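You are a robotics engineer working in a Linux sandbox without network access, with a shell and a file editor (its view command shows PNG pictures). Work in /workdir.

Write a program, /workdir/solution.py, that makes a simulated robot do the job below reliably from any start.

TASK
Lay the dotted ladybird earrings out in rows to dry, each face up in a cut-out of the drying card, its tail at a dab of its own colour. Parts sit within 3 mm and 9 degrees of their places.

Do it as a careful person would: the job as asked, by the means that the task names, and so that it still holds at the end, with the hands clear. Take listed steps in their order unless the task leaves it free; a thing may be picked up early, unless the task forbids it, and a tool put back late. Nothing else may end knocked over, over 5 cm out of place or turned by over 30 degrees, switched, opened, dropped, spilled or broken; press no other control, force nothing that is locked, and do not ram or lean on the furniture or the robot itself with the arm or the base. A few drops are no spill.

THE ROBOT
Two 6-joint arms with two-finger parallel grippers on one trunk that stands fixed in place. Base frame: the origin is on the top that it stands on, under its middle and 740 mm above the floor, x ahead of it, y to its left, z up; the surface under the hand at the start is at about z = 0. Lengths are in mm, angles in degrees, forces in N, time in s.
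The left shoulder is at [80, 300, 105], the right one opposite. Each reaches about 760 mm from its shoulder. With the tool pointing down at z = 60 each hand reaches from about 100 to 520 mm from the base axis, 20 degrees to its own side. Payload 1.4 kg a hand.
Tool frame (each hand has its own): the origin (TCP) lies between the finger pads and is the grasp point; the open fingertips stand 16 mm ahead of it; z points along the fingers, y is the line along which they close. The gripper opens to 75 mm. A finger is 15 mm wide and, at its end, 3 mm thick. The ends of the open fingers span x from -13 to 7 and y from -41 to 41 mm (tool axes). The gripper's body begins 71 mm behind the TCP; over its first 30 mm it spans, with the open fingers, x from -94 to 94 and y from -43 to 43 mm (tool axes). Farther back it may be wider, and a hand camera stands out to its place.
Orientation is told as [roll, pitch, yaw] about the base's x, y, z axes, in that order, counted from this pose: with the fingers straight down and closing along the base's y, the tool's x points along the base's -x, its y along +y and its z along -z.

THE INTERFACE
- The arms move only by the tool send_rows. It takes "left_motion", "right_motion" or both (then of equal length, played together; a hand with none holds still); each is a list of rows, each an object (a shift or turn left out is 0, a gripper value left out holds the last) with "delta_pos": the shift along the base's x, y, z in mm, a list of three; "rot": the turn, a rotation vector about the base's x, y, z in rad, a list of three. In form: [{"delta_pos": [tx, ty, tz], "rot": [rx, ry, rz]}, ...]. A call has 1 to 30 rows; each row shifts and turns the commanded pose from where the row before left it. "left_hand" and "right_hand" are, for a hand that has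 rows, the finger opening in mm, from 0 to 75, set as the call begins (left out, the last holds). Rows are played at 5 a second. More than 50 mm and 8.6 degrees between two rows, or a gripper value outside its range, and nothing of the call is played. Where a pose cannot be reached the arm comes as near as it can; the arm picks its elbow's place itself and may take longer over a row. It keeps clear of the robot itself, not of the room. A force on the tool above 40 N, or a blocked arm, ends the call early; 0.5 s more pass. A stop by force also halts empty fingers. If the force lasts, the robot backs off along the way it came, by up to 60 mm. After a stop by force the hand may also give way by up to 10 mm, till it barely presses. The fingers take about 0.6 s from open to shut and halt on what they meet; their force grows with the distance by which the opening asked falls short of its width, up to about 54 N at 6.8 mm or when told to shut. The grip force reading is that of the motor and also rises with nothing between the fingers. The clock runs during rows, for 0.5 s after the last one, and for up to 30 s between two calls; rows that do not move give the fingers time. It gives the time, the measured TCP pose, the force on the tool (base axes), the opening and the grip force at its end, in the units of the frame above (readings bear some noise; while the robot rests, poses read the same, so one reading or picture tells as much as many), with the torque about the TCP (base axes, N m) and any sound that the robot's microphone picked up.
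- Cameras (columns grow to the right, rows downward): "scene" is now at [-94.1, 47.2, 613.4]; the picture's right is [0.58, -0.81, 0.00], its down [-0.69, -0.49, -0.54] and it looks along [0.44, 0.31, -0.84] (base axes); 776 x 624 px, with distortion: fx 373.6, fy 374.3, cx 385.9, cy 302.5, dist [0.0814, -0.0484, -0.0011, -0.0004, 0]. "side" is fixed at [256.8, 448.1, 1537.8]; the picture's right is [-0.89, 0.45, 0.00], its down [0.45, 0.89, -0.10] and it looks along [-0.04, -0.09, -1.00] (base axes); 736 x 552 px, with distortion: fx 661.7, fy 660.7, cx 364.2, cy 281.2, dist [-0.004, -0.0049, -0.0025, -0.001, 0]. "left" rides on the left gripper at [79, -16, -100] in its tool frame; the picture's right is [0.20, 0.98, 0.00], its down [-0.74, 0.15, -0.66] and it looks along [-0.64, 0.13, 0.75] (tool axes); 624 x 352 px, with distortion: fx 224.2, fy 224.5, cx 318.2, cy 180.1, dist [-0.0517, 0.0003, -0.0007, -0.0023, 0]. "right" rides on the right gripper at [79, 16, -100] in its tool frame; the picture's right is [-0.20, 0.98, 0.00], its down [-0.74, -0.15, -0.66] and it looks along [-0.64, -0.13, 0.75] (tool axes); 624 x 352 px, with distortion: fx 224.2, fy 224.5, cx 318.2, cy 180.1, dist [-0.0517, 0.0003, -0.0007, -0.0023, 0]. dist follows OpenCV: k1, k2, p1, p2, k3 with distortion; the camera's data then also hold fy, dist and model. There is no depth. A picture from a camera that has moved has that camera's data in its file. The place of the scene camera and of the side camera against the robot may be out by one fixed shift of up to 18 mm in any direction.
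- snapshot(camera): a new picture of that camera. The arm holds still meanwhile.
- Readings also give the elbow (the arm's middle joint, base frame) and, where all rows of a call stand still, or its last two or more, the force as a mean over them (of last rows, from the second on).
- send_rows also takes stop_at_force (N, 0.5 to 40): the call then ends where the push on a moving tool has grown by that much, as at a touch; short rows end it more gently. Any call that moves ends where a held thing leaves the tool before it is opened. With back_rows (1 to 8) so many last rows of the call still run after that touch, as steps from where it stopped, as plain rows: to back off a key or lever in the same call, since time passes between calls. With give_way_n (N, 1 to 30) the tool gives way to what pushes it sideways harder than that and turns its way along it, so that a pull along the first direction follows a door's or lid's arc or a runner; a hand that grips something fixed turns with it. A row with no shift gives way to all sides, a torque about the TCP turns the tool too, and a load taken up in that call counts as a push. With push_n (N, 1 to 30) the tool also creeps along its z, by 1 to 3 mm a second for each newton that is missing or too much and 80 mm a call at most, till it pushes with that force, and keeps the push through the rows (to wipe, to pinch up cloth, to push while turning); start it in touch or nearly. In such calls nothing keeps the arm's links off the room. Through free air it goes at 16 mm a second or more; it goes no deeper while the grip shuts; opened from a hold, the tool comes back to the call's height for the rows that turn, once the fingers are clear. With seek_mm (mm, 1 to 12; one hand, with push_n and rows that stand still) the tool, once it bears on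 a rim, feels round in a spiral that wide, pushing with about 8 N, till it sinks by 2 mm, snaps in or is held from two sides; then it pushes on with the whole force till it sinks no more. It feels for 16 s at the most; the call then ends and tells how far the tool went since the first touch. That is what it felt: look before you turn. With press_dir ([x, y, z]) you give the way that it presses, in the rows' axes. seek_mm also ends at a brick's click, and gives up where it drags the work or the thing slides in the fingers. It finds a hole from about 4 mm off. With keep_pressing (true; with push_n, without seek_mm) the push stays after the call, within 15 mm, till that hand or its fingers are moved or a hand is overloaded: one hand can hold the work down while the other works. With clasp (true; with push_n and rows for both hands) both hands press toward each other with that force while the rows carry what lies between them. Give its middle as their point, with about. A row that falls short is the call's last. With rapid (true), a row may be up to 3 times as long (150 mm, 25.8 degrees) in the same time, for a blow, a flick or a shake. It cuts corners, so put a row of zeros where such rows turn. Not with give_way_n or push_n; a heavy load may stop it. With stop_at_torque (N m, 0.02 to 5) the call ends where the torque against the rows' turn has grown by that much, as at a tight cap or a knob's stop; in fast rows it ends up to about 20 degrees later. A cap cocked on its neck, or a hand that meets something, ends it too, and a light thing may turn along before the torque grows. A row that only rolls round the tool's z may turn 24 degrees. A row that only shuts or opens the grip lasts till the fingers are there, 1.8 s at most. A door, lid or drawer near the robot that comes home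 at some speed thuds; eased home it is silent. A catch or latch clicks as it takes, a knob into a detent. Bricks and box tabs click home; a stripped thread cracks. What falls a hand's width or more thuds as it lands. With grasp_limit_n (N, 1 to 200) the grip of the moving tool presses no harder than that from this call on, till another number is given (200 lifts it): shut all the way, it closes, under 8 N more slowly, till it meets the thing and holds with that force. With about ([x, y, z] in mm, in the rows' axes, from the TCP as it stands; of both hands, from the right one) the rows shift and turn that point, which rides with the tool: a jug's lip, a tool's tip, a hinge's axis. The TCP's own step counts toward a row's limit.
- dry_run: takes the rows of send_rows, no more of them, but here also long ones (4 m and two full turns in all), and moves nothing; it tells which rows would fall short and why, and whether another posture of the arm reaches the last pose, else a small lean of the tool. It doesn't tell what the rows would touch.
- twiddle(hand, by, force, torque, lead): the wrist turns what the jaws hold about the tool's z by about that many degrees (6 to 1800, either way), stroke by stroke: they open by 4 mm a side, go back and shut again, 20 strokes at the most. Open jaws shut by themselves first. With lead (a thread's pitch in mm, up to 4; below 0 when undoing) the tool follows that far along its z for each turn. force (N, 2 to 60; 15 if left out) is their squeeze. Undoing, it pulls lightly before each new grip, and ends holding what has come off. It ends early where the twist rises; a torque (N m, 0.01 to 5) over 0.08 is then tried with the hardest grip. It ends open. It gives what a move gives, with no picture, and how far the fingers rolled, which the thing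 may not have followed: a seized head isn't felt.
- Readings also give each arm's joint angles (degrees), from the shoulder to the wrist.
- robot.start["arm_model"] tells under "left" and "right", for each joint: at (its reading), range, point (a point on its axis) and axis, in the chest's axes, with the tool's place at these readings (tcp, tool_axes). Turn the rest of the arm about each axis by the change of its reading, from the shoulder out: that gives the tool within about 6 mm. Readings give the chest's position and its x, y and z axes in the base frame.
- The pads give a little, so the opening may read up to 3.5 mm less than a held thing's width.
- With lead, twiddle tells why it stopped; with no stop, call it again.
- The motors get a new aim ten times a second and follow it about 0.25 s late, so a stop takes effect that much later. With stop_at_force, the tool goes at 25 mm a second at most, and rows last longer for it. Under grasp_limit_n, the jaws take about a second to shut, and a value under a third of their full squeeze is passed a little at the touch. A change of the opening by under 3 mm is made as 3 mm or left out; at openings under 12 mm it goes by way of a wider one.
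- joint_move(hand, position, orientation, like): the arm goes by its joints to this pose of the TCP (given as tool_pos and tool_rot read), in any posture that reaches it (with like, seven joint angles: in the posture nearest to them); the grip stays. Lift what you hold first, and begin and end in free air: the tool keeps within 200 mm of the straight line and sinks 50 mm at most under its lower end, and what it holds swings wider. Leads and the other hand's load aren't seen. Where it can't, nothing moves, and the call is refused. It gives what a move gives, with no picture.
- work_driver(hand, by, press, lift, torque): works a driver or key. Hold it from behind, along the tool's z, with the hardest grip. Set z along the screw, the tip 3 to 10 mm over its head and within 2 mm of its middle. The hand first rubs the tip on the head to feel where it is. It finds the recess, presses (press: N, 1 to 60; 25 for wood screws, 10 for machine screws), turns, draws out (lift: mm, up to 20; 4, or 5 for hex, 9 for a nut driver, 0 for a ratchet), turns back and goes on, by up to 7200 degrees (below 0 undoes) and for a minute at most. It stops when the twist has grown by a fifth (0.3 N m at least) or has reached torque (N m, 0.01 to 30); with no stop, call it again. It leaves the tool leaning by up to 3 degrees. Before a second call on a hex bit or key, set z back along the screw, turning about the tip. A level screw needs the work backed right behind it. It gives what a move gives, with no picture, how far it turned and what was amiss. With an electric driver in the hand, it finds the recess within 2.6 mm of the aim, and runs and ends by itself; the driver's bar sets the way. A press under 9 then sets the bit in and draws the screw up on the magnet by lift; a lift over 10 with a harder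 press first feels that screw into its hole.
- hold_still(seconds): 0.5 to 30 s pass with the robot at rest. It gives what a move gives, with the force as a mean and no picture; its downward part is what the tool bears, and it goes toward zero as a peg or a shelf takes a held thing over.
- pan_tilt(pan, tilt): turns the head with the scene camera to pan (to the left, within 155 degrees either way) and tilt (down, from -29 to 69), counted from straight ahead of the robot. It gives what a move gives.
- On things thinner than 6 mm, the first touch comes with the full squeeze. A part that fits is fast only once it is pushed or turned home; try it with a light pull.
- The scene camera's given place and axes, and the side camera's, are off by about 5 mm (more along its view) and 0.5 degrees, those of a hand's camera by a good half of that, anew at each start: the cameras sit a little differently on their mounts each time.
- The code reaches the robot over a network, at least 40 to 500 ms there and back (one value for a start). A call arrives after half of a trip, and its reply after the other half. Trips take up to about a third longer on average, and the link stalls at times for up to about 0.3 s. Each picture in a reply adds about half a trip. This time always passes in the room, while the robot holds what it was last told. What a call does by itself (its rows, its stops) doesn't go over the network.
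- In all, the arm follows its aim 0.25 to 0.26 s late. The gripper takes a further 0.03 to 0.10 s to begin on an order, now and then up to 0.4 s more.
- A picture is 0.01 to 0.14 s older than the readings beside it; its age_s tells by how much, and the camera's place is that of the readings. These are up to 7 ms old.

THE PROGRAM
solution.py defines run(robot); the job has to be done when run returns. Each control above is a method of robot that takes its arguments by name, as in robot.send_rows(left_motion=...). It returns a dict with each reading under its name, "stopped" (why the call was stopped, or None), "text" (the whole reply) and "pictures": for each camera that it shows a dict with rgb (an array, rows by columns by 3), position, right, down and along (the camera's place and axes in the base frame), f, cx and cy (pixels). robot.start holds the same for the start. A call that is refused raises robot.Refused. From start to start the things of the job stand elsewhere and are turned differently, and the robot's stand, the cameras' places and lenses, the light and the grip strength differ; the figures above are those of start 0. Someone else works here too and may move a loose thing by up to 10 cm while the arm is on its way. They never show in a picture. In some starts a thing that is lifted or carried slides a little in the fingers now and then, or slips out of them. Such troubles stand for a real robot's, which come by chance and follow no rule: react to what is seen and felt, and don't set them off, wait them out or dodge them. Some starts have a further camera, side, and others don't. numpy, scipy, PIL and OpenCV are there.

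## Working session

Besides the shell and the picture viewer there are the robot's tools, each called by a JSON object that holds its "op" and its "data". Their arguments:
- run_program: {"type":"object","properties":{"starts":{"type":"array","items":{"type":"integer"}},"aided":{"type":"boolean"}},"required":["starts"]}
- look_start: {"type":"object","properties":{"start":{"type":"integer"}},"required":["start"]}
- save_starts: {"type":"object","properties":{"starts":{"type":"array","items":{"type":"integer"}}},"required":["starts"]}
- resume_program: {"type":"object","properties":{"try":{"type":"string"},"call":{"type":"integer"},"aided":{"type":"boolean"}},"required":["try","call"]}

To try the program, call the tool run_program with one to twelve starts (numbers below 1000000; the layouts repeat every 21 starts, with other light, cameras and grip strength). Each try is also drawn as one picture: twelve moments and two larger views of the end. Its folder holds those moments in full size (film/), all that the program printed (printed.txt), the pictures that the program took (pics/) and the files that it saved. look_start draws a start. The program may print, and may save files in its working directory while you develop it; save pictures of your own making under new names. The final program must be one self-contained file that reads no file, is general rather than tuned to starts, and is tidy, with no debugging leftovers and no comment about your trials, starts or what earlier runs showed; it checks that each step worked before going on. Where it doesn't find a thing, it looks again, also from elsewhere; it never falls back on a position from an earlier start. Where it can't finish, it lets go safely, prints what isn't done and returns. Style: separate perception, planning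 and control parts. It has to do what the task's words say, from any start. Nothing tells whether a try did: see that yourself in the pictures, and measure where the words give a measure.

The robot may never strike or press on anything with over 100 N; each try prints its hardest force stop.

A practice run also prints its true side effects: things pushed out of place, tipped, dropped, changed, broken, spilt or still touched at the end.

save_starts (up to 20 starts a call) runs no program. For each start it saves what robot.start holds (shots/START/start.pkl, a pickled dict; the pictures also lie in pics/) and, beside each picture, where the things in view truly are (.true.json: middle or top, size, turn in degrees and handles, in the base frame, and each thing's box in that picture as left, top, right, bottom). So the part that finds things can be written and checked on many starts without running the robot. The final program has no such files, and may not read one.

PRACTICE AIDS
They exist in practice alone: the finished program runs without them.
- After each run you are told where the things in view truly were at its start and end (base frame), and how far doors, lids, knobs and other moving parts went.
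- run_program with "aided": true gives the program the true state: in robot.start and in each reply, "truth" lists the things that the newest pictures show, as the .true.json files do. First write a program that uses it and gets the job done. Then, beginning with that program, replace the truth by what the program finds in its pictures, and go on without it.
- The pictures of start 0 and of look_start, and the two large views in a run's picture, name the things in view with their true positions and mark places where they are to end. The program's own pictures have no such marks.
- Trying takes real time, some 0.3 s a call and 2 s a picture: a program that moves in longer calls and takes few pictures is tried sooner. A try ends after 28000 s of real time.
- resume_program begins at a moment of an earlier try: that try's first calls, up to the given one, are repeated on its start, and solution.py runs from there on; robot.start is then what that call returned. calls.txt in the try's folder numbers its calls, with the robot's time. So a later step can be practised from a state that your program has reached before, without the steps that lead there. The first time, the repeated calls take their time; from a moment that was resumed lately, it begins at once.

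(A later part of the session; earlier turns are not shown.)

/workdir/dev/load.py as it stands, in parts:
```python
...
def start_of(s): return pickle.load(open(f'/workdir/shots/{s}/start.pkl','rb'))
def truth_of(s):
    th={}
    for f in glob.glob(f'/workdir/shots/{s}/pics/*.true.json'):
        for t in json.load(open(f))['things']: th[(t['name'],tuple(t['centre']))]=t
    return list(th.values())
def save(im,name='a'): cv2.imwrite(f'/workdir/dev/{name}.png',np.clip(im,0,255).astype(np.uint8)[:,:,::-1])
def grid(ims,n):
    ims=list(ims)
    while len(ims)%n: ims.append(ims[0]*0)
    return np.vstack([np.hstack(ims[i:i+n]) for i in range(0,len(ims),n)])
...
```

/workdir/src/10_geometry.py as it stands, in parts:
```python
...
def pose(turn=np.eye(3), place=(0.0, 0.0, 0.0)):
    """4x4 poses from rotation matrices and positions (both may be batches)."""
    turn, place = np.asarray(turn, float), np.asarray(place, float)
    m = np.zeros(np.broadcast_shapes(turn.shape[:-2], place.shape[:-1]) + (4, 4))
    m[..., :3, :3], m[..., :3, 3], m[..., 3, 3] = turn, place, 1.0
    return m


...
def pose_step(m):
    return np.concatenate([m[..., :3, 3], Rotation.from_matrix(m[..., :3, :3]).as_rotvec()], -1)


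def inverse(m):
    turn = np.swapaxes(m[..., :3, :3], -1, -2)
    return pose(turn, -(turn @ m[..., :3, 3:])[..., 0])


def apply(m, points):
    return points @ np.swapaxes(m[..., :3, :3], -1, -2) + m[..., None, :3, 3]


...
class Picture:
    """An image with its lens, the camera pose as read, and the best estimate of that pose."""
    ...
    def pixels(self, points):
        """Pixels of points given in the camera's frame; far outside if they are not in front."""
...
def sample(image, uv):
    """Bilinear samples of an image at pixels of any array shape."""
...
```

```bash
cd /workdir; cat dev/load.py dev/lib0.py dev/exp_head.py dev/e12.py dev/e9.py
```

```text
import glob,pickle,json,sys,time
for f in sorted(glob.glob('/workdir/src/[0-8]*.py')): exec(compile(open(f).read(),f,'exec'))
np.set_printoptions(suppress=True,linewidth=190,precision=2)
deg=np.degrees
def start_of(s): return pickle.load(open(f'/workdir/shots/{s}/start.pkl','rb'))
def truth_of(s):
    th={}
    for f in glob.glob(f'/workdir/shots/{s}/pics/*.true.json'):
        for t in json.load(open(f))['things']: th[(t['name'],tuple(t['centre']))]=t
    return list(th.values())
def save(im,name='a'): cv2.imwrite(f'/workdir/dev/{name}.png',np.clip(im,0,255).astype(np.uint8)[:,:,::-1])
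def grid(ims,n):
    ims=list(ims)
    while len(ims)%n: ims.append(ims[0]*0)
    return np.vstack([np.hstack(ims[i:i+n]) for i in range(0,len(ims),n)])
def draw_fit(p,seen,size=200,txt='',mm=32):
    c=apply(seen,np.array([[9,0,3.]]));at=p.pixels(c)[0];r=mm*p.focal[0]/c[0,2];k=size/(2*r)
    M=np.array([[k,0,size/2-k*at[0]],[0,k,size/2-k*at[1]]]);im=np.ascontiguousarray(np.clip(cv2.warpAffine(p.rgb,M,(size,size),flags=cv2.INTER_CUBIC),0,255).astype(np.uint8))
    for P,col in((DOTS,(0,255,255)),(HOOK,(0,80,255)),(HEAD[None],(255,0,255))):
        for u in p.pixels(apply(seen,P))*k+M[:,2]:cv2.circle(im,tuple(int(v) for v in u*16),16,col,-1,cv2.LINE_AA,4)
    for i,t in enumerate(txt.split('\n')):cv2.putText(im,t,(2,11+12*i),0,.38,(255,255,0))
    return im
import numpy as np, cv2, pickle
from scipy.spatial.transform import Rotation as Rot
R0=np.diag([-1.,1,-1])
def rpy(r): return Rot.from_euler('xyz',r,degrees=True).as_matrix()@R0
def K(p): return np.array([[p['f'],0,p['cx']],[0,p.get('fy',p['f']),p['cy']],[0,0,1.]])
def Rc(p):
    M=np.array([p['right'],p['down'],p['along']],float).T
    u,s,v=np.linalg.svd(M);return u@v
def proj(p,X,R=None,t=None):
    if R is None:R=Rc(p);t=np.array(p['position'])
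    c=(np.asarray(X,float).reshape(-1,3)-t)@R
    x=c[:,0]/c[:,2];y=c[:,1]/c[:,2];k1,k2,p1,p2,k3=p['dist'];r2=x*x+y*y
    d=1+k1*r2+k2*r2*r2
    return np.stack([(x*d+2*p1*x*y+p2*(r2+2*x*x))*p['f']+p['cx'],(y*d+p1*(r2+2*y*y)+2*p2*x*y)*p['fy']+p['cy']],1)
def rays(p,uv,R=None):
    if R is None:R=Rc(p)
    n=cv2.undistortPointsIter(np.asarray(uv,float).reshape(-1,1,2),K(p),np.array(p['dist'],float),None,None,(3,30,1e-9)).reshape(-1,2)
    return np.c_[n,np.ones(len(n))]@R.T
def onplane(p,uv,z,R=None,t=None):
    if R is None:R=Rc(p);t=np.array(p['position'])
    d=rays(p,uv,R);return t+d*((z-t[2])/d[:,2])[:,None]
def rect(p,x0,x1,y0,y1,z,k,R=None,t=None):
    xs=np.arange(x1,x0,-1/k);ys=np.arange(y1,y0,-1/k)
    X,Y=np.meshgrid(xs,ys,indexing='ij')
    uv=proj(p,np.stack([X,Y,X*0+z],-1),R,t).reshape(X.shape+(2,)).astype('f')
    return cv2.remap(p['rgb'],uv[...,0],uv[...,1],cv2.INTER_CUBIC)
class Kin:
    def __init__(s,start,h):
        m=start['arm_model'][h];ix=[0,1,3,4,5,6]
        s.at=np.radians(np.array(m['at'])[ix]);s.rng=np.radians(np.array(m['range'])[ix])
        c=np.array([0,0,105.])
        s.pt=np.array(m['point'])[ix]+c;s.ax=np.array(m['axis'])[ix];s.ax/=np.linalg.norm(s.ax,axis=1)[:,None]
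        s.tcp=np.array(m['tcp'])+c;u,_,v=np.linalg.svd(np.array(m['tool_axes']).T);s.R=u@v
    def fk(s,q,jac=False):
        R=np.eye(3);t=np.zeros(3);A=[];P=[]
        for a,p,d in zip(s.ax,s.pt,q-s.at):
            A.append(R@a);P.append(R@p+t)
            Q=Rot.from_rotvec(a*d).as_matrix();t=t+R@(p-Q@p);R=R@Q
        p=R@s.tcp+t
        if jac:
            A=np.array(A);return p,R@s.R,np.vstack([np.cross(A,p-np.array(P)).T,A.T]),A,np.array(P)
        return p,R@s.R
    def ik(s,p,R,q):
        q=q.copy()
        for i in range(30):
            a,B,J=s.fk(q,True)[:3];e=np.r_[p-a,Rot.from_matrix(R@B.T).as_rotvec()]
            d=np.linalg.solve(J,e);q+=d*min(1,.3/max(abs(d).max(),1e-9))
            if abs(d).max()<1e-7:break
        return q
def qread(o,h): return np.radians(np.array(o[h+'_joint angles'])[[0,1,3,4,5,6]])
def plot(series,w=700,h=150,title=''):
    im=np.full((h,w,3),255,np.uint8);cols=[(200,0,0),(0,0,220),(0,150,0),(0,140,200),(150,0,150),(90,90,90)]
    series=[(np.arange(len(s)),np.asarray(s)) if not isinstance(s,tuple) else s for s in series]
    lo=min(np.nanmin(s[1]) for s in series);hi=max(np.nanmax(s[1]) for s in series)+1e-9
    x0=min(np.min(s[0]) for s in series);x1=max(np.max(s[0]) for s in series)+1e-9
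    Y=lambda v:(h-8-(v-lo)/(hi-lo)*(h-16));Xf=lambda v:50+(v-x0)/(x1-x0)*(w-60)
    if lo<0<hi:cv2.line(im,(50,int(Y(0))),(w,int(Y(0))),(200,200,200))
    for s,c in zip(series,cols):
        P=np.c_[Xf(s[0]),Y(s[1])];P=P[np.isfinite(P).all(1)].astype(np.int32)
        cv2.polylines(im,[P],False,c,1,cv2.LINE_AA)
        for p in P:cv2.circle(im,tuple(map(int,p)),1,c,-1)
    cv2.putText(im,'%.2f'%hi,(0,12),0,.4,0);cv2.putText(im,'%.2f'%lo,(0,h-4),0,.4,0);cv2.putText(im,title,(0,h//2),0,.4,0);im[-1]=0
    return im
import numpy as np, pickle, time
from scipy.spatial.transform import Rotation as Rot
R0=np.diag([-1.,1,-1])
def rpy(r): return Rot.from_euler('xyz',r,degrees=True).as_matrix()@R0
def rx(a):c,s=np.cos(a),np.sin(a);return np.array([[1,0,0],[0,c,-s],[0,s,c]])
def ry(a):c,s=np.cos(a),np.sin(a);return np.array([[c,0,s],[0,1,0],[-s,0,c]])
def rz(a):c,s=np.cos(a),np.sin(a);return np.array([[c,-s,0],[s,c,0],[0,0,1]])
L1,L2,A2,L4=264.,252.24,np.arctan2(60,245),74.0
WT=np.array([44.3,0,166.2])
def fk(h,q):
    b=np.array([60,300. if h=='left' else -300,105])
    a=q[1];c=q[1]+q[2]-A2;f=q[1]+q[2]+q[3]
    r=20+L1*np.sin(a)+L2*np.sin(c)+L4*np.sin(f);z=L1*np.cos(a)+L2*np.cos(c)+L4*np.cos(f)
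    R=rz(q[0])@ry(f)@rx(q[4])@rz(q[5])
    return b+[r*np.cos(q[0]),r*np.sin(q[0]),z]+R@WT,R
def ik(h,p,R):
    b=np.array([60,300. if h=='left' else -300,105])
    W=p-R@WT-b;az=np.arctan2(W[1],W[0]);M=rz(-az)@R
    q5=-np.arcsin(M[1,2]);f=np.arctan2(M[0,2],M[2,2])%(2*np.pi);q6=np.arctan2(M[1,0],M[1,1])
    r=np.hypot(W[0],W[1])-20-L4*np.sin(f);z=W[2]-L4*np.cos(f)
    e=np.arccos((r*r+z*z-L1**2-L2**2)/(2*L1*L2));q2=np.arctan2(r,z)-np.arctan2(L2*np.sin(e),L1+L2*np.cos(e))
    return np.array([az,q2,e+A2,f-q2-e-A2,q5,q6])
LOG=[]
class X:
    def __init__(s,robot):
        s.r=robot;st=robot.start;s.o=st
        s.cmd={h:[np.array(st[h+'_tool_pos']),rpy(st[h+'_tool_rot'])] for h in('left','right')}
    def q(s,h): return ik(h,np.array(s.o[h+'_tool_pos']),rpy(s.o[h+'_tool_rot']))
    def qc(s,h): return ik(h,*s.cmd[h])
    def play(s,h,poses,op=None,tag='',**kw):
        rows=[];p,R=s.cmd[h]
        for a,B in poses:
            rows.append({'delta_pos':list(a-p),'rot':list(Rot.from_matrix(B@R.T).as_rotvec())});p,R=a,B
        for i in range(0,len(rows),30):
            a={h+'_motion':rows[i:i+30]}
            if op is not None:a[h+'_hand']=op
            o=s.r.send_rows(**a,**kw)
            if o['stopped']:print('stopped',o['stopped'])
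        s.cmd[h]=[p,R];s.o=o
        LOG.append(('move',h,p,R,o,tag))
        return o
    def jline(s,h,q0,q1):
        p0,R0_=fk(h,q0);p1,R1=fk(h,q1)
        n=int(max(1,np.ceil(np.linalg.norm(p1-p0)/30),np.ceil(np.degrees(abs(q1-q0)).max()/6),np.ceil(np.degrees(Rot.from_matrix(R1@R0_.T).magnitude())/6)))
        return [fk(h,q0+(q1-q0)*(i+1)/n) for i in range(n)]
    def goto(s,h,p,r,op=None,tag='',hold=3,step=30,**kw):
        p=np.array(p,float);R=rpy(r) if np.ndim(r)==1 else r
        p0,Ra=s.cmd[h];dp=p-p0;dr=Rot.from_matrix(R@Ra.T).as_rotvec()
        n=int(max(1,np.ceil(np.linalg.norm(dp)/step),np.ceil(np.degrees(np.linalg.norm(dr))/8)))
        P=[(p0+dp*(i+1)/n,Rot.from_rotvec(dr*(i+1)/n).as_matrix()@Ra) for i in range(n)]
        return s.play(h,P+[P[-1]]*hold,op,tag,**kw)
    def jgoto(s,h,q,op=None,tag='',hold=3):
        P=s.jline(h,s.qc(h),q);return s.play(h,P+[P[-1]]*hold,op,tag)
    def hold(s,h,t,tag=''):
        s.o=o=s.r.hold_still(seconds=t)
        LOG.append(('hold',h,s.cmd[h][0],s.cmd[h][1],o,tag));return o
    def snap(s,c):
        o=s.r.snapshot(camera=c);LOG.append(('snap',c,o));return o
    def save(s): pickle.dump(LOG,open('log.pkl','wb'))
exec(open('/workdir/dev/load.py').read())
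def rpy(r): return Rotation.from_euler('xyz',r,degrees=True).as_matrix()@TOOL_DOWN
sets=[]
for run in sys.argv[1:]:
  s=int(run.split('start')[1]);st=start_of(s)
  A=pickle.load(open(f'/workdir/dev/cal_{run}.pkl','rb'))
  for h in('left','right'):
    k=Kinematics(st,h);M0=inverse(pose(rpy(st[h+'_tool_rot']),st[h+'_tool_pos']))@Picture(st['pictures'][h]).pose
    D=[a for a in A if a['h']==h and a['fit'][2]>.62 and a['fit'][3]>230]
    if len(D)<12:continue
    y=np.array([(a['cam']@a['fit'][0])[:2,3] for a in D]);D=[a for a,v in zip(D,y) if abs(v-np.median(y,0)).max()<25]
    q=np.array([k.joints(a['cam']@inverse(M0)) for a in D]);seen=np.array([a['fit'][0] for a in D])
    qc=np.array([k.joints(a['cmd']) for a in D]);side=np.clip((qc-q)/rad([.45,1.4,1,.75,.7,.7]),-1,1)
    sets.append((run,h,k,M0,q,seen,side,np.array([a['fit'][1] for a in D]),pose_step(D[0]['cam']@seen[0])))
def grav(k,q):
    up,fo,wr,to=k.frames(q);W=wr@pose(place=(0,0,74.))
    masses=[(1.2,apply(up,np.array([[0,0,130.]]))[:,0],1),(1.0,apply(fo,np.array([[0,0,120.]]))[:,0],2),(.45,W[:,:3,3],3),(.8,apply(to,np.array([[-40,0,-100.]]))[:,0],5)]
    g=np.zeros_like(q)
    for j,F,ax in((1,up,1),(2,fo,1),(3,wr,1),(4,W,0),(5,to@pose(place=-WRIST_TO_TCP),2)):
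        for m,c,lvl in masses:
            if lvl>=j:g[:,j]+=(np.cross(c-F[:,:3,3],[0,0,-9.81e-3*m])*F[:,:3,ax]).sum(1)
    return g
names={'off':[rad(3)]*6,'mount':[3,3,3,.006,.006,.006],'card':[100,100,1],'sag':[0,.003,.003,.02,.02,.02],'play':[.005]*6,'gain':[.01]*6,'base':[3,.015,.015],'len':[2]*5,'twist':[.01]*6,'flex':[.003],'gsign':[0,0,0,.005,.005,.005]}
sl={};n=0
for a,v in names.items():sl[a]=slice(n,n+len(v));n+=len(v)
def pred(x,k,M0,q,side,g,c0):
    P={a:x[sl[a]] for a in names}
    qq=q+P['off']+P['sag']*g+P['play']*side+P['gain']*(q-rad([0,30,80,70,0,0]))+P['gsign']*np.tanh(g/.03)
    def link(turn,length=0.,offset=0.):return pose(turn,(offset,0.,length))
    tw=P['twist'];ln=P['len']
    T=pose(axis_turn(2,qq[:,0]),k.base)@link(axis_turn(0,tw[0])@axis_turn(1,qq[:,1]),offset=20+ln[0])
    T=T@link(axis_turn(0,tw[1])@axis_turn(2,tw[2])@axis_turn(1,qq[:,2]-k.BEND),264+ln[1])
    T=T@link(axis_turn(0,tw[3])@axis_turn(2,tw[4])@axis_turn(1,qq[:,3]+k.BEND),k.FORE+ln[2])
    T=T@link(axis_turn(0,qq[:,4])@axis_turn(1,tw[5])@axis_turn(2,qq[:,5]),74+ln[3],ln[4])@pose(place=WRIST_TO_TCP)
    B=pose(place=k.base*[1,1,0]);T=B@step_pose([0,0,*P['base'],0])@inverse(B)@T
    c=P['card'];return inverse(T@M0@step_pose(P['mount']))@flat_pose(c0[0]+c[0],c0[1]+c[1],c0[5]+c[2],10)
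B=['off','mount','card']
for use in(B,B+['sag'],B+['sag','play'],B+['sag','play','base'],B+['sag','play','base','gsign'],B+['sag','play','base','gain'],B+['sag','play','base','len'],B+['sag','play','base','twist'],list(names)):
    sd=np.zeros(n);R=[]
    for a in use:sd[sl[a]]=names[a]
    for run,h,k,M0,q,seen,side,Wt,c0 in sets:
        g=grav(k,q)
        def err(x):
            a=inverse(pred(x,k,M0,q,side,g,c0))@inverse(M0);b=inverse(seen)@inverse(M0)
            return np.c_[b[:,:3,3]-a[:,:3,3],deg(Rotation.from_matrix(b[:,:3,:3]@a[:,:3,:3].transpose(0,2,1)).as_rotvec())]
        def fit(m):return least_squares(lambda z:np.r_[(err(z*sd)[m]/[.4,.4,.3,.07,.07,.07]).ravel(),z],np.zeros(n),max_nfev=8).x*sd
        E=np.zeros((len(q),6))
        for f in range(3):
            m=np.arange(len(q))%3==f;E[m]=err(fit(~m))[m]
        R.append(E)
        if use==B+['sag','play','base'] or use==list(names):
            x=fit(slice(None));print('   ',run,h,len(q),*[f'{a} {x[sl[a]]*(1 if a=="len" else np.array([1,1,1,57,57,57]) if a=="mount" else np.array([1,57,57]) if a=="base" else 57)}' for a in use if a not in('card','flex')])
    print(use[3:],'cv rms',np.sqrt((np.vstack(R)**2).mean(0)))
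exec(open('/workdir/dev/load.py').read())
run=sys.argv[1];s=int(run.split('start')[1]);st=start_of(s)
L=pickle.load(open(f'/workdir/runs/{run}/log.pkl','rb'));out=[]
def rpy(r): return Rotation.from_euler('xyz',r,degrees=True).as_matrix()@TOOL_DOWN
c0=[t for t in truth_of(s) if 'card' in t['name']][0]
for l in L:
    if l[0]=='move':last=l
    if l[0]=='snap' and l[1] in('left','right'):
        h=l[1];p=Picture(l[2]['pictures'][h]);o=last[4];T=pose(rpy(o[h+'_tool_rot']),o[h+'_tool_pos'])
        neutral=np.array([130,126,115.])
        c=search_card(p,neutral,c0['centre'][:2],np.array([120,120]),rad(c0['yaw']+90+np.arange(-12,13,2)))
        f=settle_card(p,inverse(p.pose)@c,np.array([0,0,1,1,2,2,3,3,2,2,3,3,0,0,1,1]))
        if f is None: print(h,'none');continue
        w=p.pose@f.seen
        if len(sys.argv)>2:print(h,o['t'],'%.2f'%f.share,f.count,w[:3,3],deg(pose_step(w)[3:]),pose_step(inverse(T)@p.pose))
        out.append(dict(h=h,cam=p.pose,T=T,fit=(f.seen,f.weight,f.share,f.count),q=np.array(o[h+'_joint angles']),cmd=pose(last[3],last[2]),t=o['t']))
pickle.dump(out,open(f'/workdir/dev/cal_{run}.pkl','wb'))
```

View /workdir/start0/pics/000_scene.png

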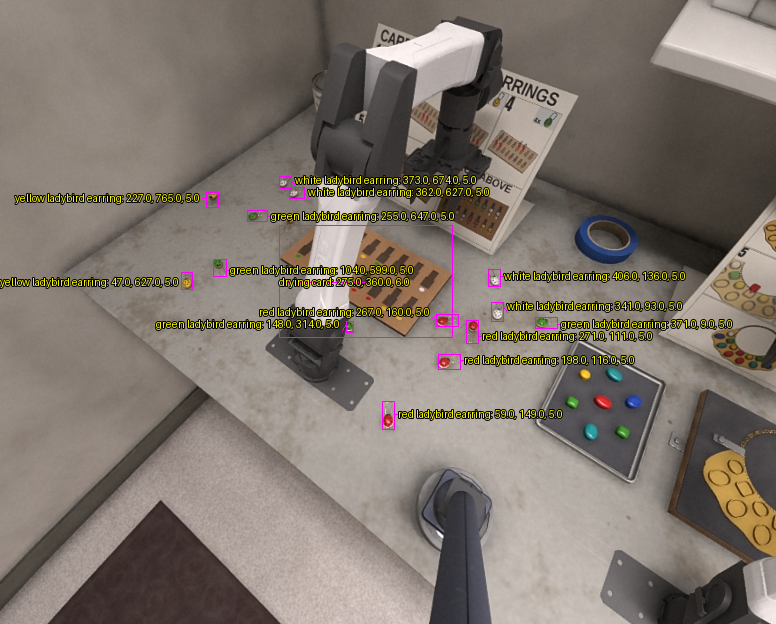

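```bash
cd /workdir; cat dev/summ.py; python3 - <<'E'
exec(open('/workdir/dev/load.py').read())
for s in (0,15):
    for t in truth_of(s): print({k:v for k,v in t.items() if k!='box'})
    print()
st=start_of(0);print(st.keys());print(st['arm_model']['left'])
E
```

```text
import pickle, json, glob, os, numpy as np
for s in list(range(23))+[42]:
    d=pickle.load(open(f'shots/{s}/start.pkl','rb'))
    th={}
    for f in glob.glob(f'shots/{s}/pics/*.true.json'):
        for t in json.load(open(f))['things']:
            th[(t['name'],tuple(t['centre']))]=t
    print('==',s,list(d['pictures']), d['left_tool_pos'], d['right_tool_pos'], d['head pan, tilt'], d['chest position'])
    names={}
    for (n,c),t in th.items():
        if 'ladybird' in n: names.setdefault(n,[]).append(t)
        else: print('   ',n,c,t['size'],t['yaw'])
    for n,l in sorted(names.items()):
        print('   ',n,len(l),l[0]['size'],[(int(t['centre'][0]),int(t['centre'][1]),int(t['yaw']))+((t['tilt'],) if t['tilt'] else ()) for t in l])
{'name': 'drying card', 'centre': [275.0, 360.0, 6.0], 'size': [310.0, 170.0, 11.0], 'yaw': -90.0, 'tilt': 0, 'foot_top_z': [0.0, 11.0]}
{'name': 'red ladybird earring', 'centre': [198.0, 116.0, 5.0], 'size': [18.0, 44.0, 10.0], 'yaw': -117.0, 'tilt': 0, 'foot_top_z': [0.0, 10.0]}
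{'name': 'red ladybird earring', 'centre': [59.0, 149.0, 5.0], 'size': [18.0, 44.0, 10.0], 'yaw': -59.0, 'tilt': 0, 'foot_top_z': [0.0, 10.0]}
{'name': 'yellow ladybird earring', 'centre': [227.0, 765.0, 5.0], 'size': [18.0, 44.0, 10.0], 'yaw': 116.0, 'tilt': 0, 'foot_top_z': [0.0, 10.0]}
{'name': 'yellow ladybird earring', 'centre': [47.0, 627.0, 5.0], 'size': [18.0, 44.0, 10.0], 'yaw': -42.0, 'tilt': 0, 'foot_top_z': [0.0, 10.0]}
{'name': 'green ladybird earring', 'centre': [148.0, 314.0, 5.0], 'size': [18.0, 44.0, 10.0], 'yaw': -7.0, 'tilt': 0, 'foot_top_z': [0.0, 10.0]}
{'name': 'green ladybird earring', 'centre': [255.0, 647.0, 5.0], 'size': [18.0, 44.0, 10.0], 'yaw': -103.0, 'tilt': 0, 'foot_top_z': [0.0, 10.0]}
{'name': 'white ladybird earring', 'centre': [406.0, 136.0, 5.0], 'size': [18.0, 44.0, 10.0], 'yaw': -47.0, 'tilt': 0, 'foot_top_z': [0.0, 10.0]}
{'name': 'white ladybird earring', 'centre': [373.0, 674.0, 5.0], 'size': [18.0, 44.0, 10.0], 'yaw': -73.0, 'tilt': 0, 'foot_top_z': [0.0, 10.0]}
{'name': 'green ladybird earring', 'centre': [371.0, 9.0, 5.0], 'size': [18.0, 44.0, 10.0], 'yaw': -126.0, 'tilt': 0, 'foot_top_z': [0.0, 10.0]}
{'name': 'green ladybird earring', 'centre': [104.0, 599.0, 5.0], 'size': [18.0, 44.0, 10.0], 'yaw': 157.0, 'tilt': 0, 'foot_top_z': [0.0, 10.0]}
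{'name': 'white ladybird earring', 'centre': [341.0, 93.0, 5.0], 'size': [18.0, 44.0, 10.0], 'yaw': -74.0, 'tilt': 0, 'foot_top_z': [0.0, 10.0]}
{'name': 'white ladybird earring', 'centre': [362.0, 627.0, 5.0], 'size': [18.0, 44.0, 10.0], 'yaw': -87.0, 'tilt': 0, 'foot_top_z': [0.0, 10.0]}
{'name': 'red ladybird earring', 'centre': [271.0, 111.0, 5.0], 'size': [18.0, 44.0, 10.0], 'yaw': 107.0, 'tilt': 0, 'foot_top_z': [0.0, 10.0]}
{'name': 'red ladybird earring', 'centre': [267.0, 160.0, 5.0], 'size': [18.0, 44.0, 10.0], 'yaw': -121.0, 'tilt': 0, 'foot_top_z': [0.0, 10.0]}
{'name': 'yellow ladybird earring', 'centre': [418.0, 525.0, 5.0], 'size': [18.0, 44.0, 10.0], 'yaw': 12.0, 'tilt': 0, 'foot_top_z': [0.0, 10.0]}

{'name': 'drying card', 'centre': [261.0, -48.0, 6.0], 'size': [310.0, 170.0, 11.0], 'yaw': -90.0, 'tilt': 0, 'foot_top_z': [0.0, 11.0]}
{'name': 'red ladybird earring', 'centre': [395.0, -128.0, 5.0], 'size': [18.0, 44.0, 10.0], 'yaw': -111.0, 'tilt': 0, 'foot_top_z': [0.0, 10.0]}
{'name': 'red ladybird earring', 'centre': [258.0, -254.0, 5.0], 'size': [18.0, 44.0, 10.0], 'yaw': -127.0, 'tilt': 0, 'foot_top_z': [0.0, 10.0]}
{'name': 'yellow ladybird earring', 'centre': [340.0, 256.0, 5.0], 'size': [18.0, 44.0, 10.0], 'yaw': -130.0, 'tilt': 0, 'foot_top_z': [0.0, 10.0]}
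{'name': 'yellow ladybird earring', 'centre': [169.0, 320.0, 5.0], 'size': [18.0, 44.0, 10.0], 'yaw': -61.0, 'tilt': 0, 'foot_top_z': [0.0, 10.0]}
{'name': 'green ladybird earring', 'centre': [293.0, 331.0, 5.0], 'size': [18.0, 44.0, 10.0], 'yaw': 150.0, 'tilt': 0, 'foot_top_z': [0.0, 10.0]}
{'name': 'white ladybird earring', 'centre': [412.0, -201.0, 5.0], 'size': [18.0, 44.0, 10.0], 'yaw': -8.0, 'tilt': 0, 'foot_top_z': [0.0, 10.0]}
{'name': 'white ladybird earring', 'centre': [445.0, 325.0, 5.0], 'size': [18.0, 44.0, 10.0], 'yaw': 137.0, 'tilt': 0, 'foot_top_z': [0.0, 10.0]}
{'name': 'green ladybird earring', 'centre': [347.0, -317.0, 5.0], 'size': [18.0, 44.0, 10.0], 'yaw': -6.0, 'tilt': 0, 'foot_top_z': [0.0, 10.0]}
{'name': 'green ladybird earring', 'centre': [141.0, 76.0, 5.0], 'size': [18.0, 44.0, 10.0], 'yaw': -156.0, 'tilt': 0, 'foot_top_z': [0.0, 10.0]}
{'name': 'white ladybird earring', 'centre': [402.0, -337.0, 5.0], 'size': [18.0, 44.0, 10.0], 'yaw': -106.0, 'tilt': 0, 'foot_top_z': [0.0, 10.0]}
{'name': 'white ladybird earring', 'centre': [385.0, 207.0, 5.0], 'size': [18.0, 44.0, 10.0], 'yaw': -89.0, 'tilt': 0, 'foot_top_z': [0.0, 10.0]}
{'name': 'red ladybird earring', 'centre': [238.0, -339.0, 5.0], 'size': [18.0, 44.0, 10.0], 'yaw': -70.0, 'tilt': 0, 'foot_top_z': [0.0, 10.0]}
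{'name': 'red ladybird earring', 'centre': [345.0, -260.0, 5.0], 'size': [18.0, 44.0, 10.0], 'yaw': -121.0, 'tilt': 0, 'foot_top_z': [0.0, 10.0]}
{'name': 'yellow ladybird earring', 'centre': [445.0, 93.0, 5.0], 'size': [18.0, 44.0, 10.0], 'yaw': -174.0, 'tilt': 0, 'foot_top_z': [0.0, 10.0]}
{'name': 'yellow ladybird earring', 'centre': [172.0, 182.0, 5.0], 'size': [18.0, 44.0, 10.0], 'yaw': -43.0, 'tilt': 0, 'foot_top_z': [0.0, 10.0]}

dict_keys(['stopped', 'text', 't', 'left_tool_pos', 'left_tool_rot', 'left_ft_force', 'left_ft_torque', 'left_opening', 'left_finger_force', 'left_joint angles', 'left_elbow', 'right_tool_pos', 'right_tool_rot', 'right_ft_force', 'right_ft_torque', 'right_opening', 'right_finger_force', 'right_joint angles', 'right_elbow', 'chest position', 'chest axes', 'head pan, tilt', 'pictures', 'arm_model'])
{'at': [0.58, 24.89, 0.0, 76.0, 79.25, 89.36, 0.69], 'range': [[-148.0, 173.0], [-88.0, 118.0], [0.0, 0.0], [2.0, 175.0], [-88.0, 88.0], [2.0, 178.0], [-118.0, 118.0]], 'point': [[60.0, 300.0, -40.9], [80.0, 299.8, 0.0], [80.0, 299.8, 0.0], [191.1, 298.7, 239.5], [443.0, 296.1, 252.1], [482.3, 295.7, 178.0], [442.7, 295.8, 142.8]], 'axis': [[0.0, 0.0, -1.0], [0.0101, 1.0, 0.0], [0.0, 0.0, 0.0], [0.0101, 1.0, 0.0], [0.0101, 1.0, 0.0], [0.9999, -0.0101, -0.0025], [0.0026, 0.0111, 0.9999]], 'slides': [False, False, False, False, False, False, False], 'tcp': [398.4, 294.2, 12.0], 'tool_axes': [[-1.0, -0.0019, 0.0026], [-0.002, 0.9999, -0.0111], [-0.0026, -0.0111, -0.9999]]}
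```

```bash
cd /workdir; python3 dev/e12.py 005_start15 006_start15 2>&1 | grep -v "len" | cut -c1-330; python3 - <<'E'
exec(open('/workdir/dev/load.py').read())
ims=[]
for s in (0,3,7,15):
    st=start_of(s)
    for h in ('left','right'):
        im=st['pictures'][h]['rgb'][110:250,190:450]
        ims.append(cv2.resize((255*(im/255.)**.6),None,fx=2,fy=2,interpolation=cv2.INTER_CUBIC))
save(grid(ims,2))
E
```

```text
[] cv rms [0.82 0.99 0.86 0.17 0.15 0.18]
['sag'] cv rms [0.74 0.78 0.77 0.13 0.13 0.18]
['sag', 'play'] cv rms [0.63 0.68 0.84 0.14 0.12 0.08]
    005_start15 right 56 off [ 0.02  1.07 -0.9   0.12  1.9  -0.93] mount [-2.5  -3.24 -1.86  0.11 -0.02  0.05] sag [ 0.   -0.06  0.04  1.5  -0.02  0.  ] play [-0.23 -0.09 -0.03 -0.09 -0.17 -0.06] base [-0.9  -0.37 -0.54]
    006_start15 left 27 off [0.06 0.07 0.42 2.57 2.95 0.18] mount [ 0.3   3.59  3.55 -0.28 -0.09 -0.1 ] sag [0.   0.06 0.1  0.71 0.72 0.78] play [-0.23 -0.08 -0.03 -0.04 -0.09 -0.08] base [-2.64  0.12 -0.99]
    006_start15 right 29 off [ 0.06 -0.5   0.38 -0.03  1.92 -1.37] mount [ 0.53 -1.66 -1.07 -0.12  0.03 -0.02] sag [-0.    0.07  0.07  0.55  0.81  0.91] play [-0.18 -0.08 -0.05 -0.08 -0.07 -0.07] base [-2.91  0.18 -0.67]
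['sag', 'play', 'base'] cv rms [0.52 0.54 0.49 0.09 0.08 0.07]
['sag', 'play', 'base', 'gsign'] cv rms [0.49 0.5  0.49 0.08 0.07 0.07]
['sag', 'play', 'base', 'gain'] cv rms [0.5  0.53 0.47 0.08 0.08 0.07]
['sag', 'play', 'base', 'twist'] cv rms [0.49 0.53 0.48 0.09 0.09 0.07]
```

View /workdir/dev/a.png

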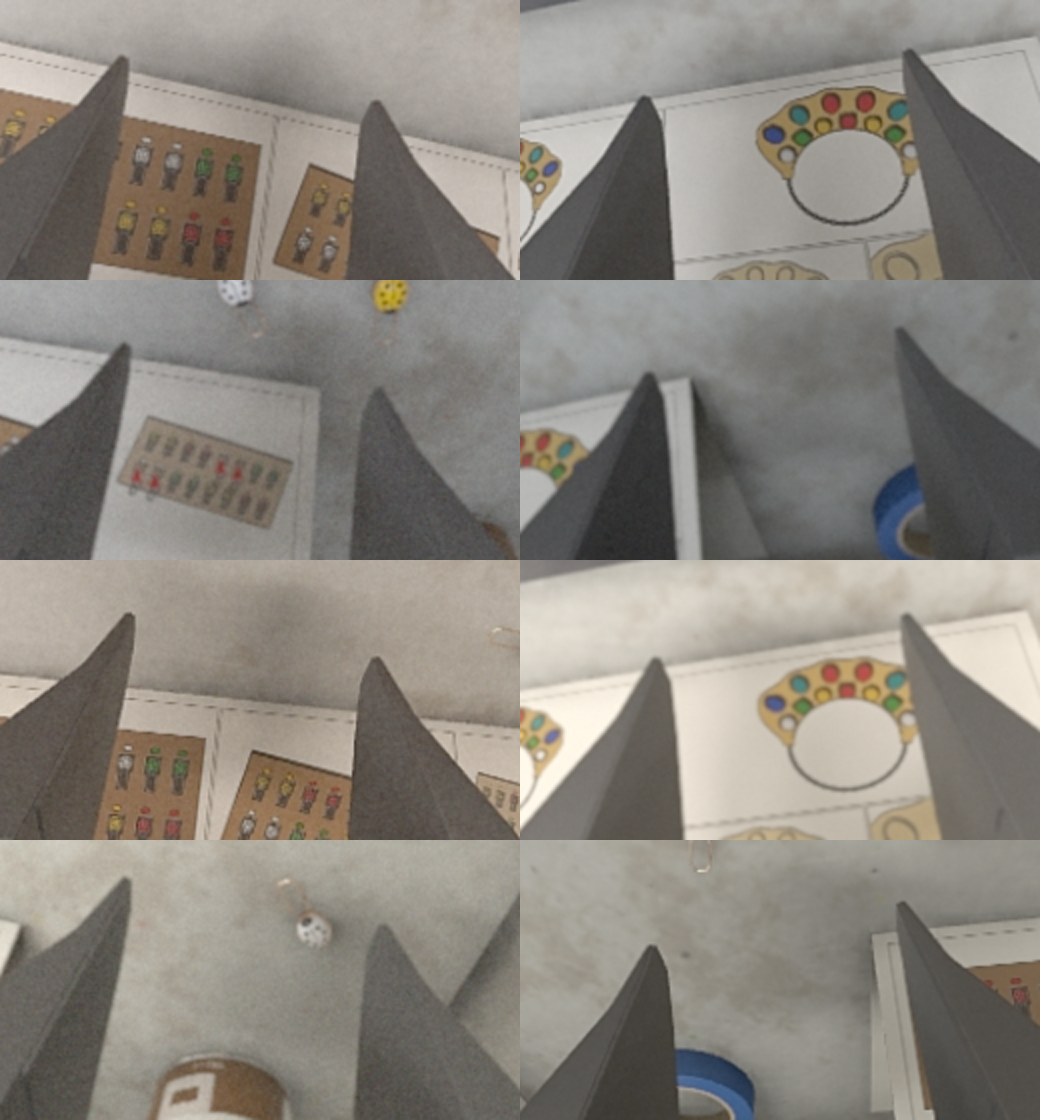

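```bash
cd /workdir; cat > dev/f1.py <<'E'
exec(open('/workdir/dev/load.py').read())
ims={}
for run in('004','005','006'):
    L=pickle.load(open(f'/workdir/runs/{run}_start15/log.pkl','rb'))
    for l in L:
        if l[0]=='move':last=l
        if l[0]=='snap' and l[1] in('left','right'):
            ims.setdefault((l[1],round(last[4][l[1]+'_opening'])),[]).append(l[2]['pictures'][l[1]])
print({k:len(v) for k,v in ims.items()})
out=[]
for k,v in sorted(ims.items()):
    im=np.median([p['rgb'] for p in v],0) if len(v)>4 else v[0]['rgb']
    out.append(255*(im/255.)**.6)
save(grid(out,2))
pickle.dump(ims,open('/workdir/dev/fing.pkl','wb'))
E
python3 dev/f1.py
```

```text
{('right', 75): 3, ('right', 30): 1, ('right', 0): 1, ('right', 18): 1, ('right', 74): 4, ('right', 34): 1, ('right', 20): 92, ('left', 20): 36}
```

View /workdir/dev/a.png

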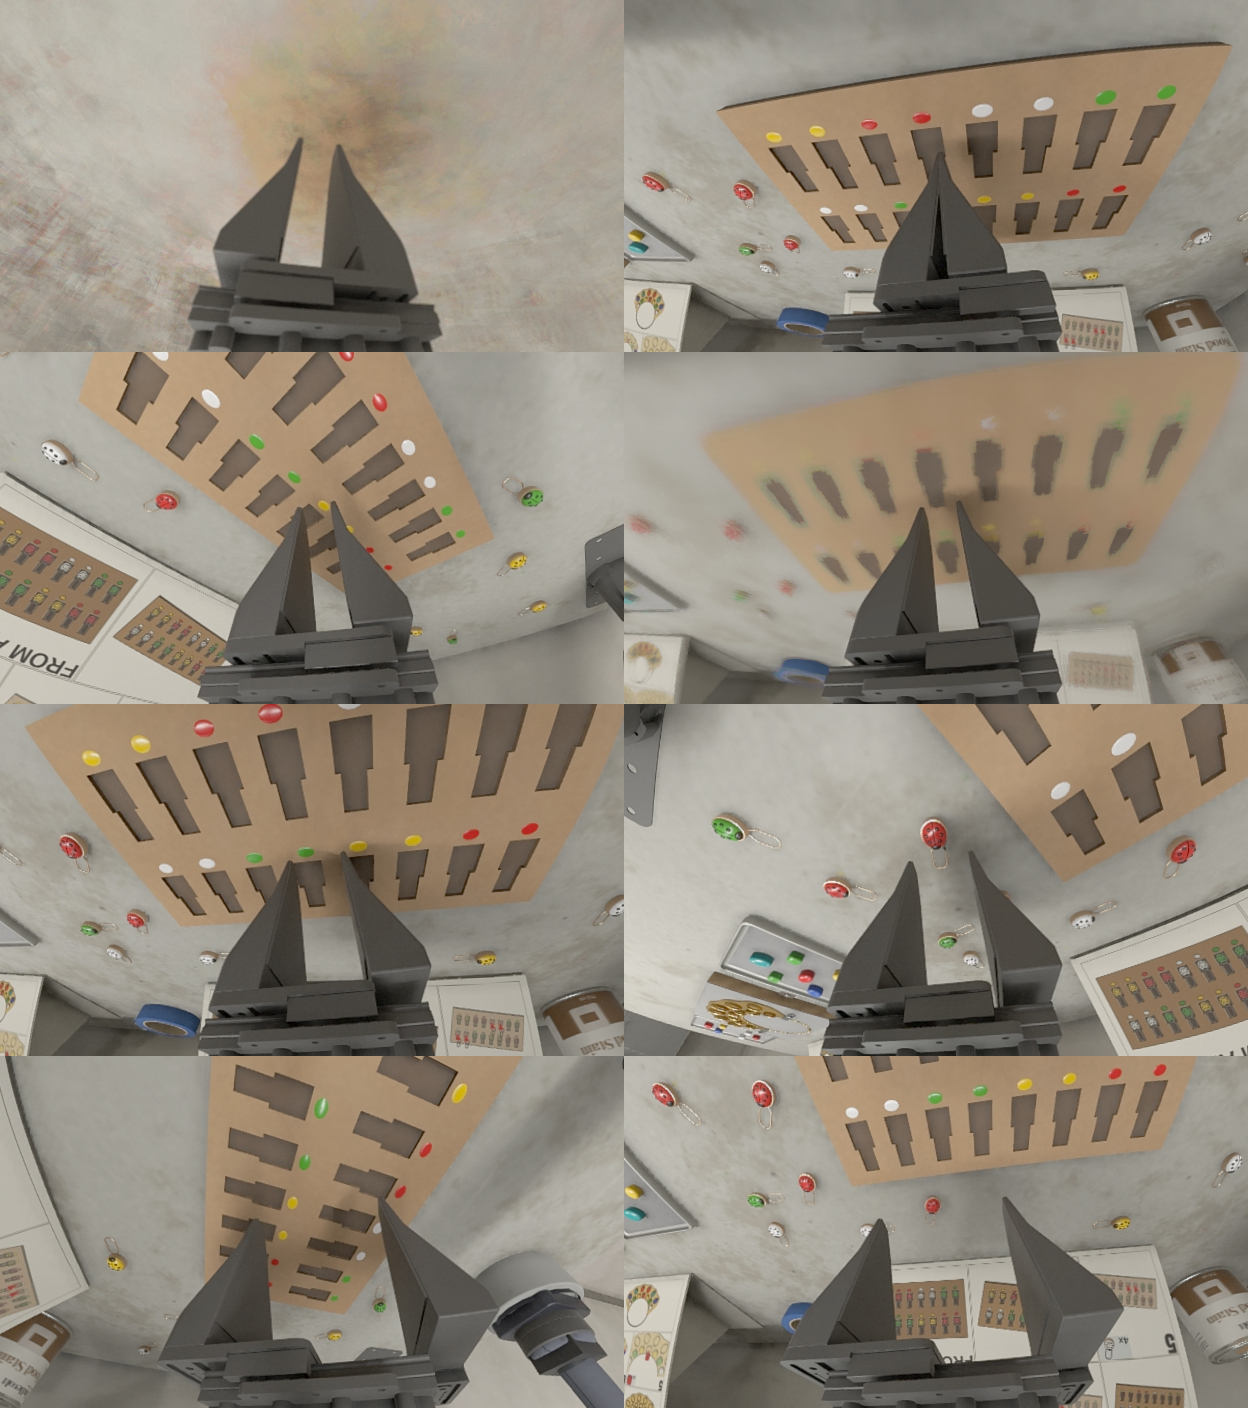

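```bash
cd /workdir; cat > dev/f2.py <<'E'
exec(open('/workdir/dev/load.py').read())
def rpy(r): return Rotation.from_euler('xyz',r,degrees=True).as_matrix()@TOOL_DOWN
F=pickle.load(open('/workdir/dev/fing.pkl','rb'))
items=[];M0={}
for s in range(23):
    st=start_of(s)
    for h in('left','right'):
        p=Picture(st['pictures'][h]);M0[s,h]=inverse(pose(rpy(st[h+'_tool_rot']),st[h+'_tool_pos']))@p.pose
        items.append(((s,h),p,st[h+'_opening']))
print(np.mean([pose_step(M0[s,'left']) for s in range(23)],0),np.std([pose_step(M0[s,'left']) for s in range(23)],0))
for (h,o),v in F.items():
    p=Picture(v[0])
    if len(v)>4:p.rgb=np.median([a['rgb'] for a in v],0).astype('f')
    if o!=74:items+=[((15,h),p,float(o))]*2
keys=sorted(M0)
# shape: z1,z2, far(3), near(3), thick(3), gap
sh=np.array([-3,-48, 1,-6,-16, 7,9,15, 2,5,26, 0.])
def sections(sh): return np.c_[[16,sh[0],sh[1]],sh[2:5],sh[5:8],sh[8:11]]
def polys(p,M,o,sh):
    S=sections(sh);out=[]
    for side in(-1,1):
        C=np.array([[(x,side*(o/2+sh[11]+t),z) for x in(a,b) for t in(0,th)] for z,a,b,th in S])
        for i in range(2):
            uv=p.pixels(apply(inverse(M),C[i:i+2].reshape(-1,3)));hh=cv2.convexHull(uv.astype('f'),returnPoints=False)[:,0];out.append(uv[hh])
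    return out
def sd(P,uv):
    d=[]
    for v in P:
        e=np.roll(v,-1,0)-v;n=np.c_[e[:,1],-e[:,0]];n/=np.linalg.norm(n,axis=1)[:,None]+1e-9
        d.append(((uv[:,None]-v)*n).sum(-1).max(1))
    return np.min(d,0)
def outline(P):
    pts=[];N=[]
    for v in P:
        for a,b in zip(v,np.roll(v,-1,0)):
            L=np.linalg.norm(b-a);k=max(1,int(L/3));n=np.array([b[1]-a[1],a[0]-b[0]])/(L+1e-9)
            for t in (np.arange(k)+.5)/k:pts.append(a+t*(b-a));N.append(n)
    pts=np.array(pts);N=np.array(N);m=(sd(P,pts+N*1.0)>.7)&(pts[:,1]<pts[:,1].min()+85)
    return pts[m],N[m]
d={k:np.zeros(3) for k in keys}
G=[cv2.GaussianBlur(np.log(p.rgb.mean(-1)+25),(0,0),.7) for _,p,_ in items]
from scipy.sparse import lil_matrix
for reach in(9,7,5,4,3,2,2):
    E=[]
    for (k,p,o),g in zip(items,G):
        pts,N=outline(polys(p,pose(place=d[k])@M0[k],o,sh));t=np.arange(-reach,reach+.01,.125)
        lin=np.exp(g)
        r=sample(lin,pts[:,None]+(t[:,None]+.7)*N[:,None])-sample(lin,pts[:,None]+(t[:,None]-.7)*N[:,None])
        b=r.argmax(1);ok=(b>0)&(b<len(t)-1)&(r.max(1)>5);E.append((pts+t[b][:,None]*N)[ok])
    def res(x):
        return np.concatenate([sd(polys(p,pose(place=x[12+3*keys.index(k):][:3])@M0[k],o,x[:12]),e) for (k,p,o),e in zip(items,E)]+[x[12:]/8,(x[:2]-[-3,-48])/20,3*x[12:].reshape(-1,3).mean(0)*5])
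    x=np.r_[sh,np.concatenate([d[k] for k in keys])];n=sum(map(len,E));S=lil_matrix((n+len(x)-12+5,len(x)));i=0
    for (k,p,o),e in zip(items,E):
        S[i:i+len(e),:12]=1;j=12+3*keys.index(k);S[i:i+len(e),j:j+3]=1;i+=len(e)
    def jac(x):
        J=np.zeros((n+len(x)-12+5,len(x)));r0=res(x);Sd=S.toarray()>0
        for j in range(12):y=x.copy();y[j]+=1e-3;J[:,j]=(res(y)-r0)/1e-3
        for a in range(3):
            y=x.copy();y[12+a::3]+=1e-3;c=(res(y)-r0)/1e-3
            J[:n,12+a::3]=Sd[:n,12+a::3]*c[:n,None];J[-3+a,12+a::3]=15/len(keys)
        J[n:n+len(x)-12,12:]=np.eye(len(x)-12)/8
        return J
    for it in range(3):
        r=res(x);w=1/(1+(r/(reach/5))**2);w[n:]=1;J=jac(x);x=x-np.linalg.solve((J.T*w)@J+1e-2*np.eye(len(x)),(J.T*w)@r)
    sh=x[:12];d={k:x[12+3*i:15+3*i] for i,k in enumerate(keys)}
    print(reach,np.median(abs(res(x)[:n])),sh)
D=np.array([d[k] for k in keys]);print(D.std(0),abs(D).max(0),d[15,'left'],d[15,'right'])
pickle.dump((sh,d),open('/workdir/dev/fingfit.pkl','wb'))
out=[]
for k,p,o in [items[i] for i in(0,7,14,46,48,50,52,56)]:
    im=cv2.resize((255*(p.rgb[120:260,200:440]/255.)**.6).astype(np.uint8),None,fx=2,fy=2,interpolation=cv2.INTER_CUBIC)
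    for v in polys(p,pose(place=d[k])@M0[k],o,sh):cv2.polylines(im,[(((v-[200,120]+.5)*2-.5)*16).astype(np.int32)],True,(255,255,0),1,cv2.LINE_AA,4)
    out.append(im)
save(grid(out,2))
E
time python3 dev/f2.py
```

```text
[ 78.65 -16.32 -99.77  -0.6   -0.49   1.3 ] [0.25 0.28 0.16 0.   0.   0.  ]
9 1.1121805253488495 [ -1.98 -48.71  -5.44 -21.31 -40.77   7.51   5.27  15.88   1.21   5.61  24.55   0.57]
7 0.652107767186469 [ -6.39 -48.21  -6.95 -24.85 -39.25   7.22   4.58  15.44   1.31   7.29  25.21   0.63]
5 0.4146349692383517 [-11.   -46.86  -6.75 -27.56 -31.3    6.16   5.42  14.28   2.3    7.72  26.67   0.51]
4 0.31880588693650935 [-13.73 -45.19  -6.71 -29.1  -25.27   5.85   5.89  12.51   2.56   7.99  28.34   0.45]
3 0.2915349814860275 [-14.69 -45.01  -6.58 -29.68 -24.09   5.86   6.08  12.34   2.6    8.06  28.61   0.42]
2 0.2508823908970532 [-15.08 -44.89  -6.57 -30.07 -20.07   5.83   6.18  12.12   2.57   8.06  28.85   0.42]
2 0.2471507148866694 [-15.41 -44.28  -6.58 -30.27 -20.54   5.84   6.28  11.34   2.56   8.06  29.48   0.41]
[2.3  1.41 2.57] [5.28 4.44 5.89] [-4.73  1.4  -0.  ] [1.92 0.47 0.92]
real	0m11.747s
user	0m13.695s
sys	0m0.401s
```

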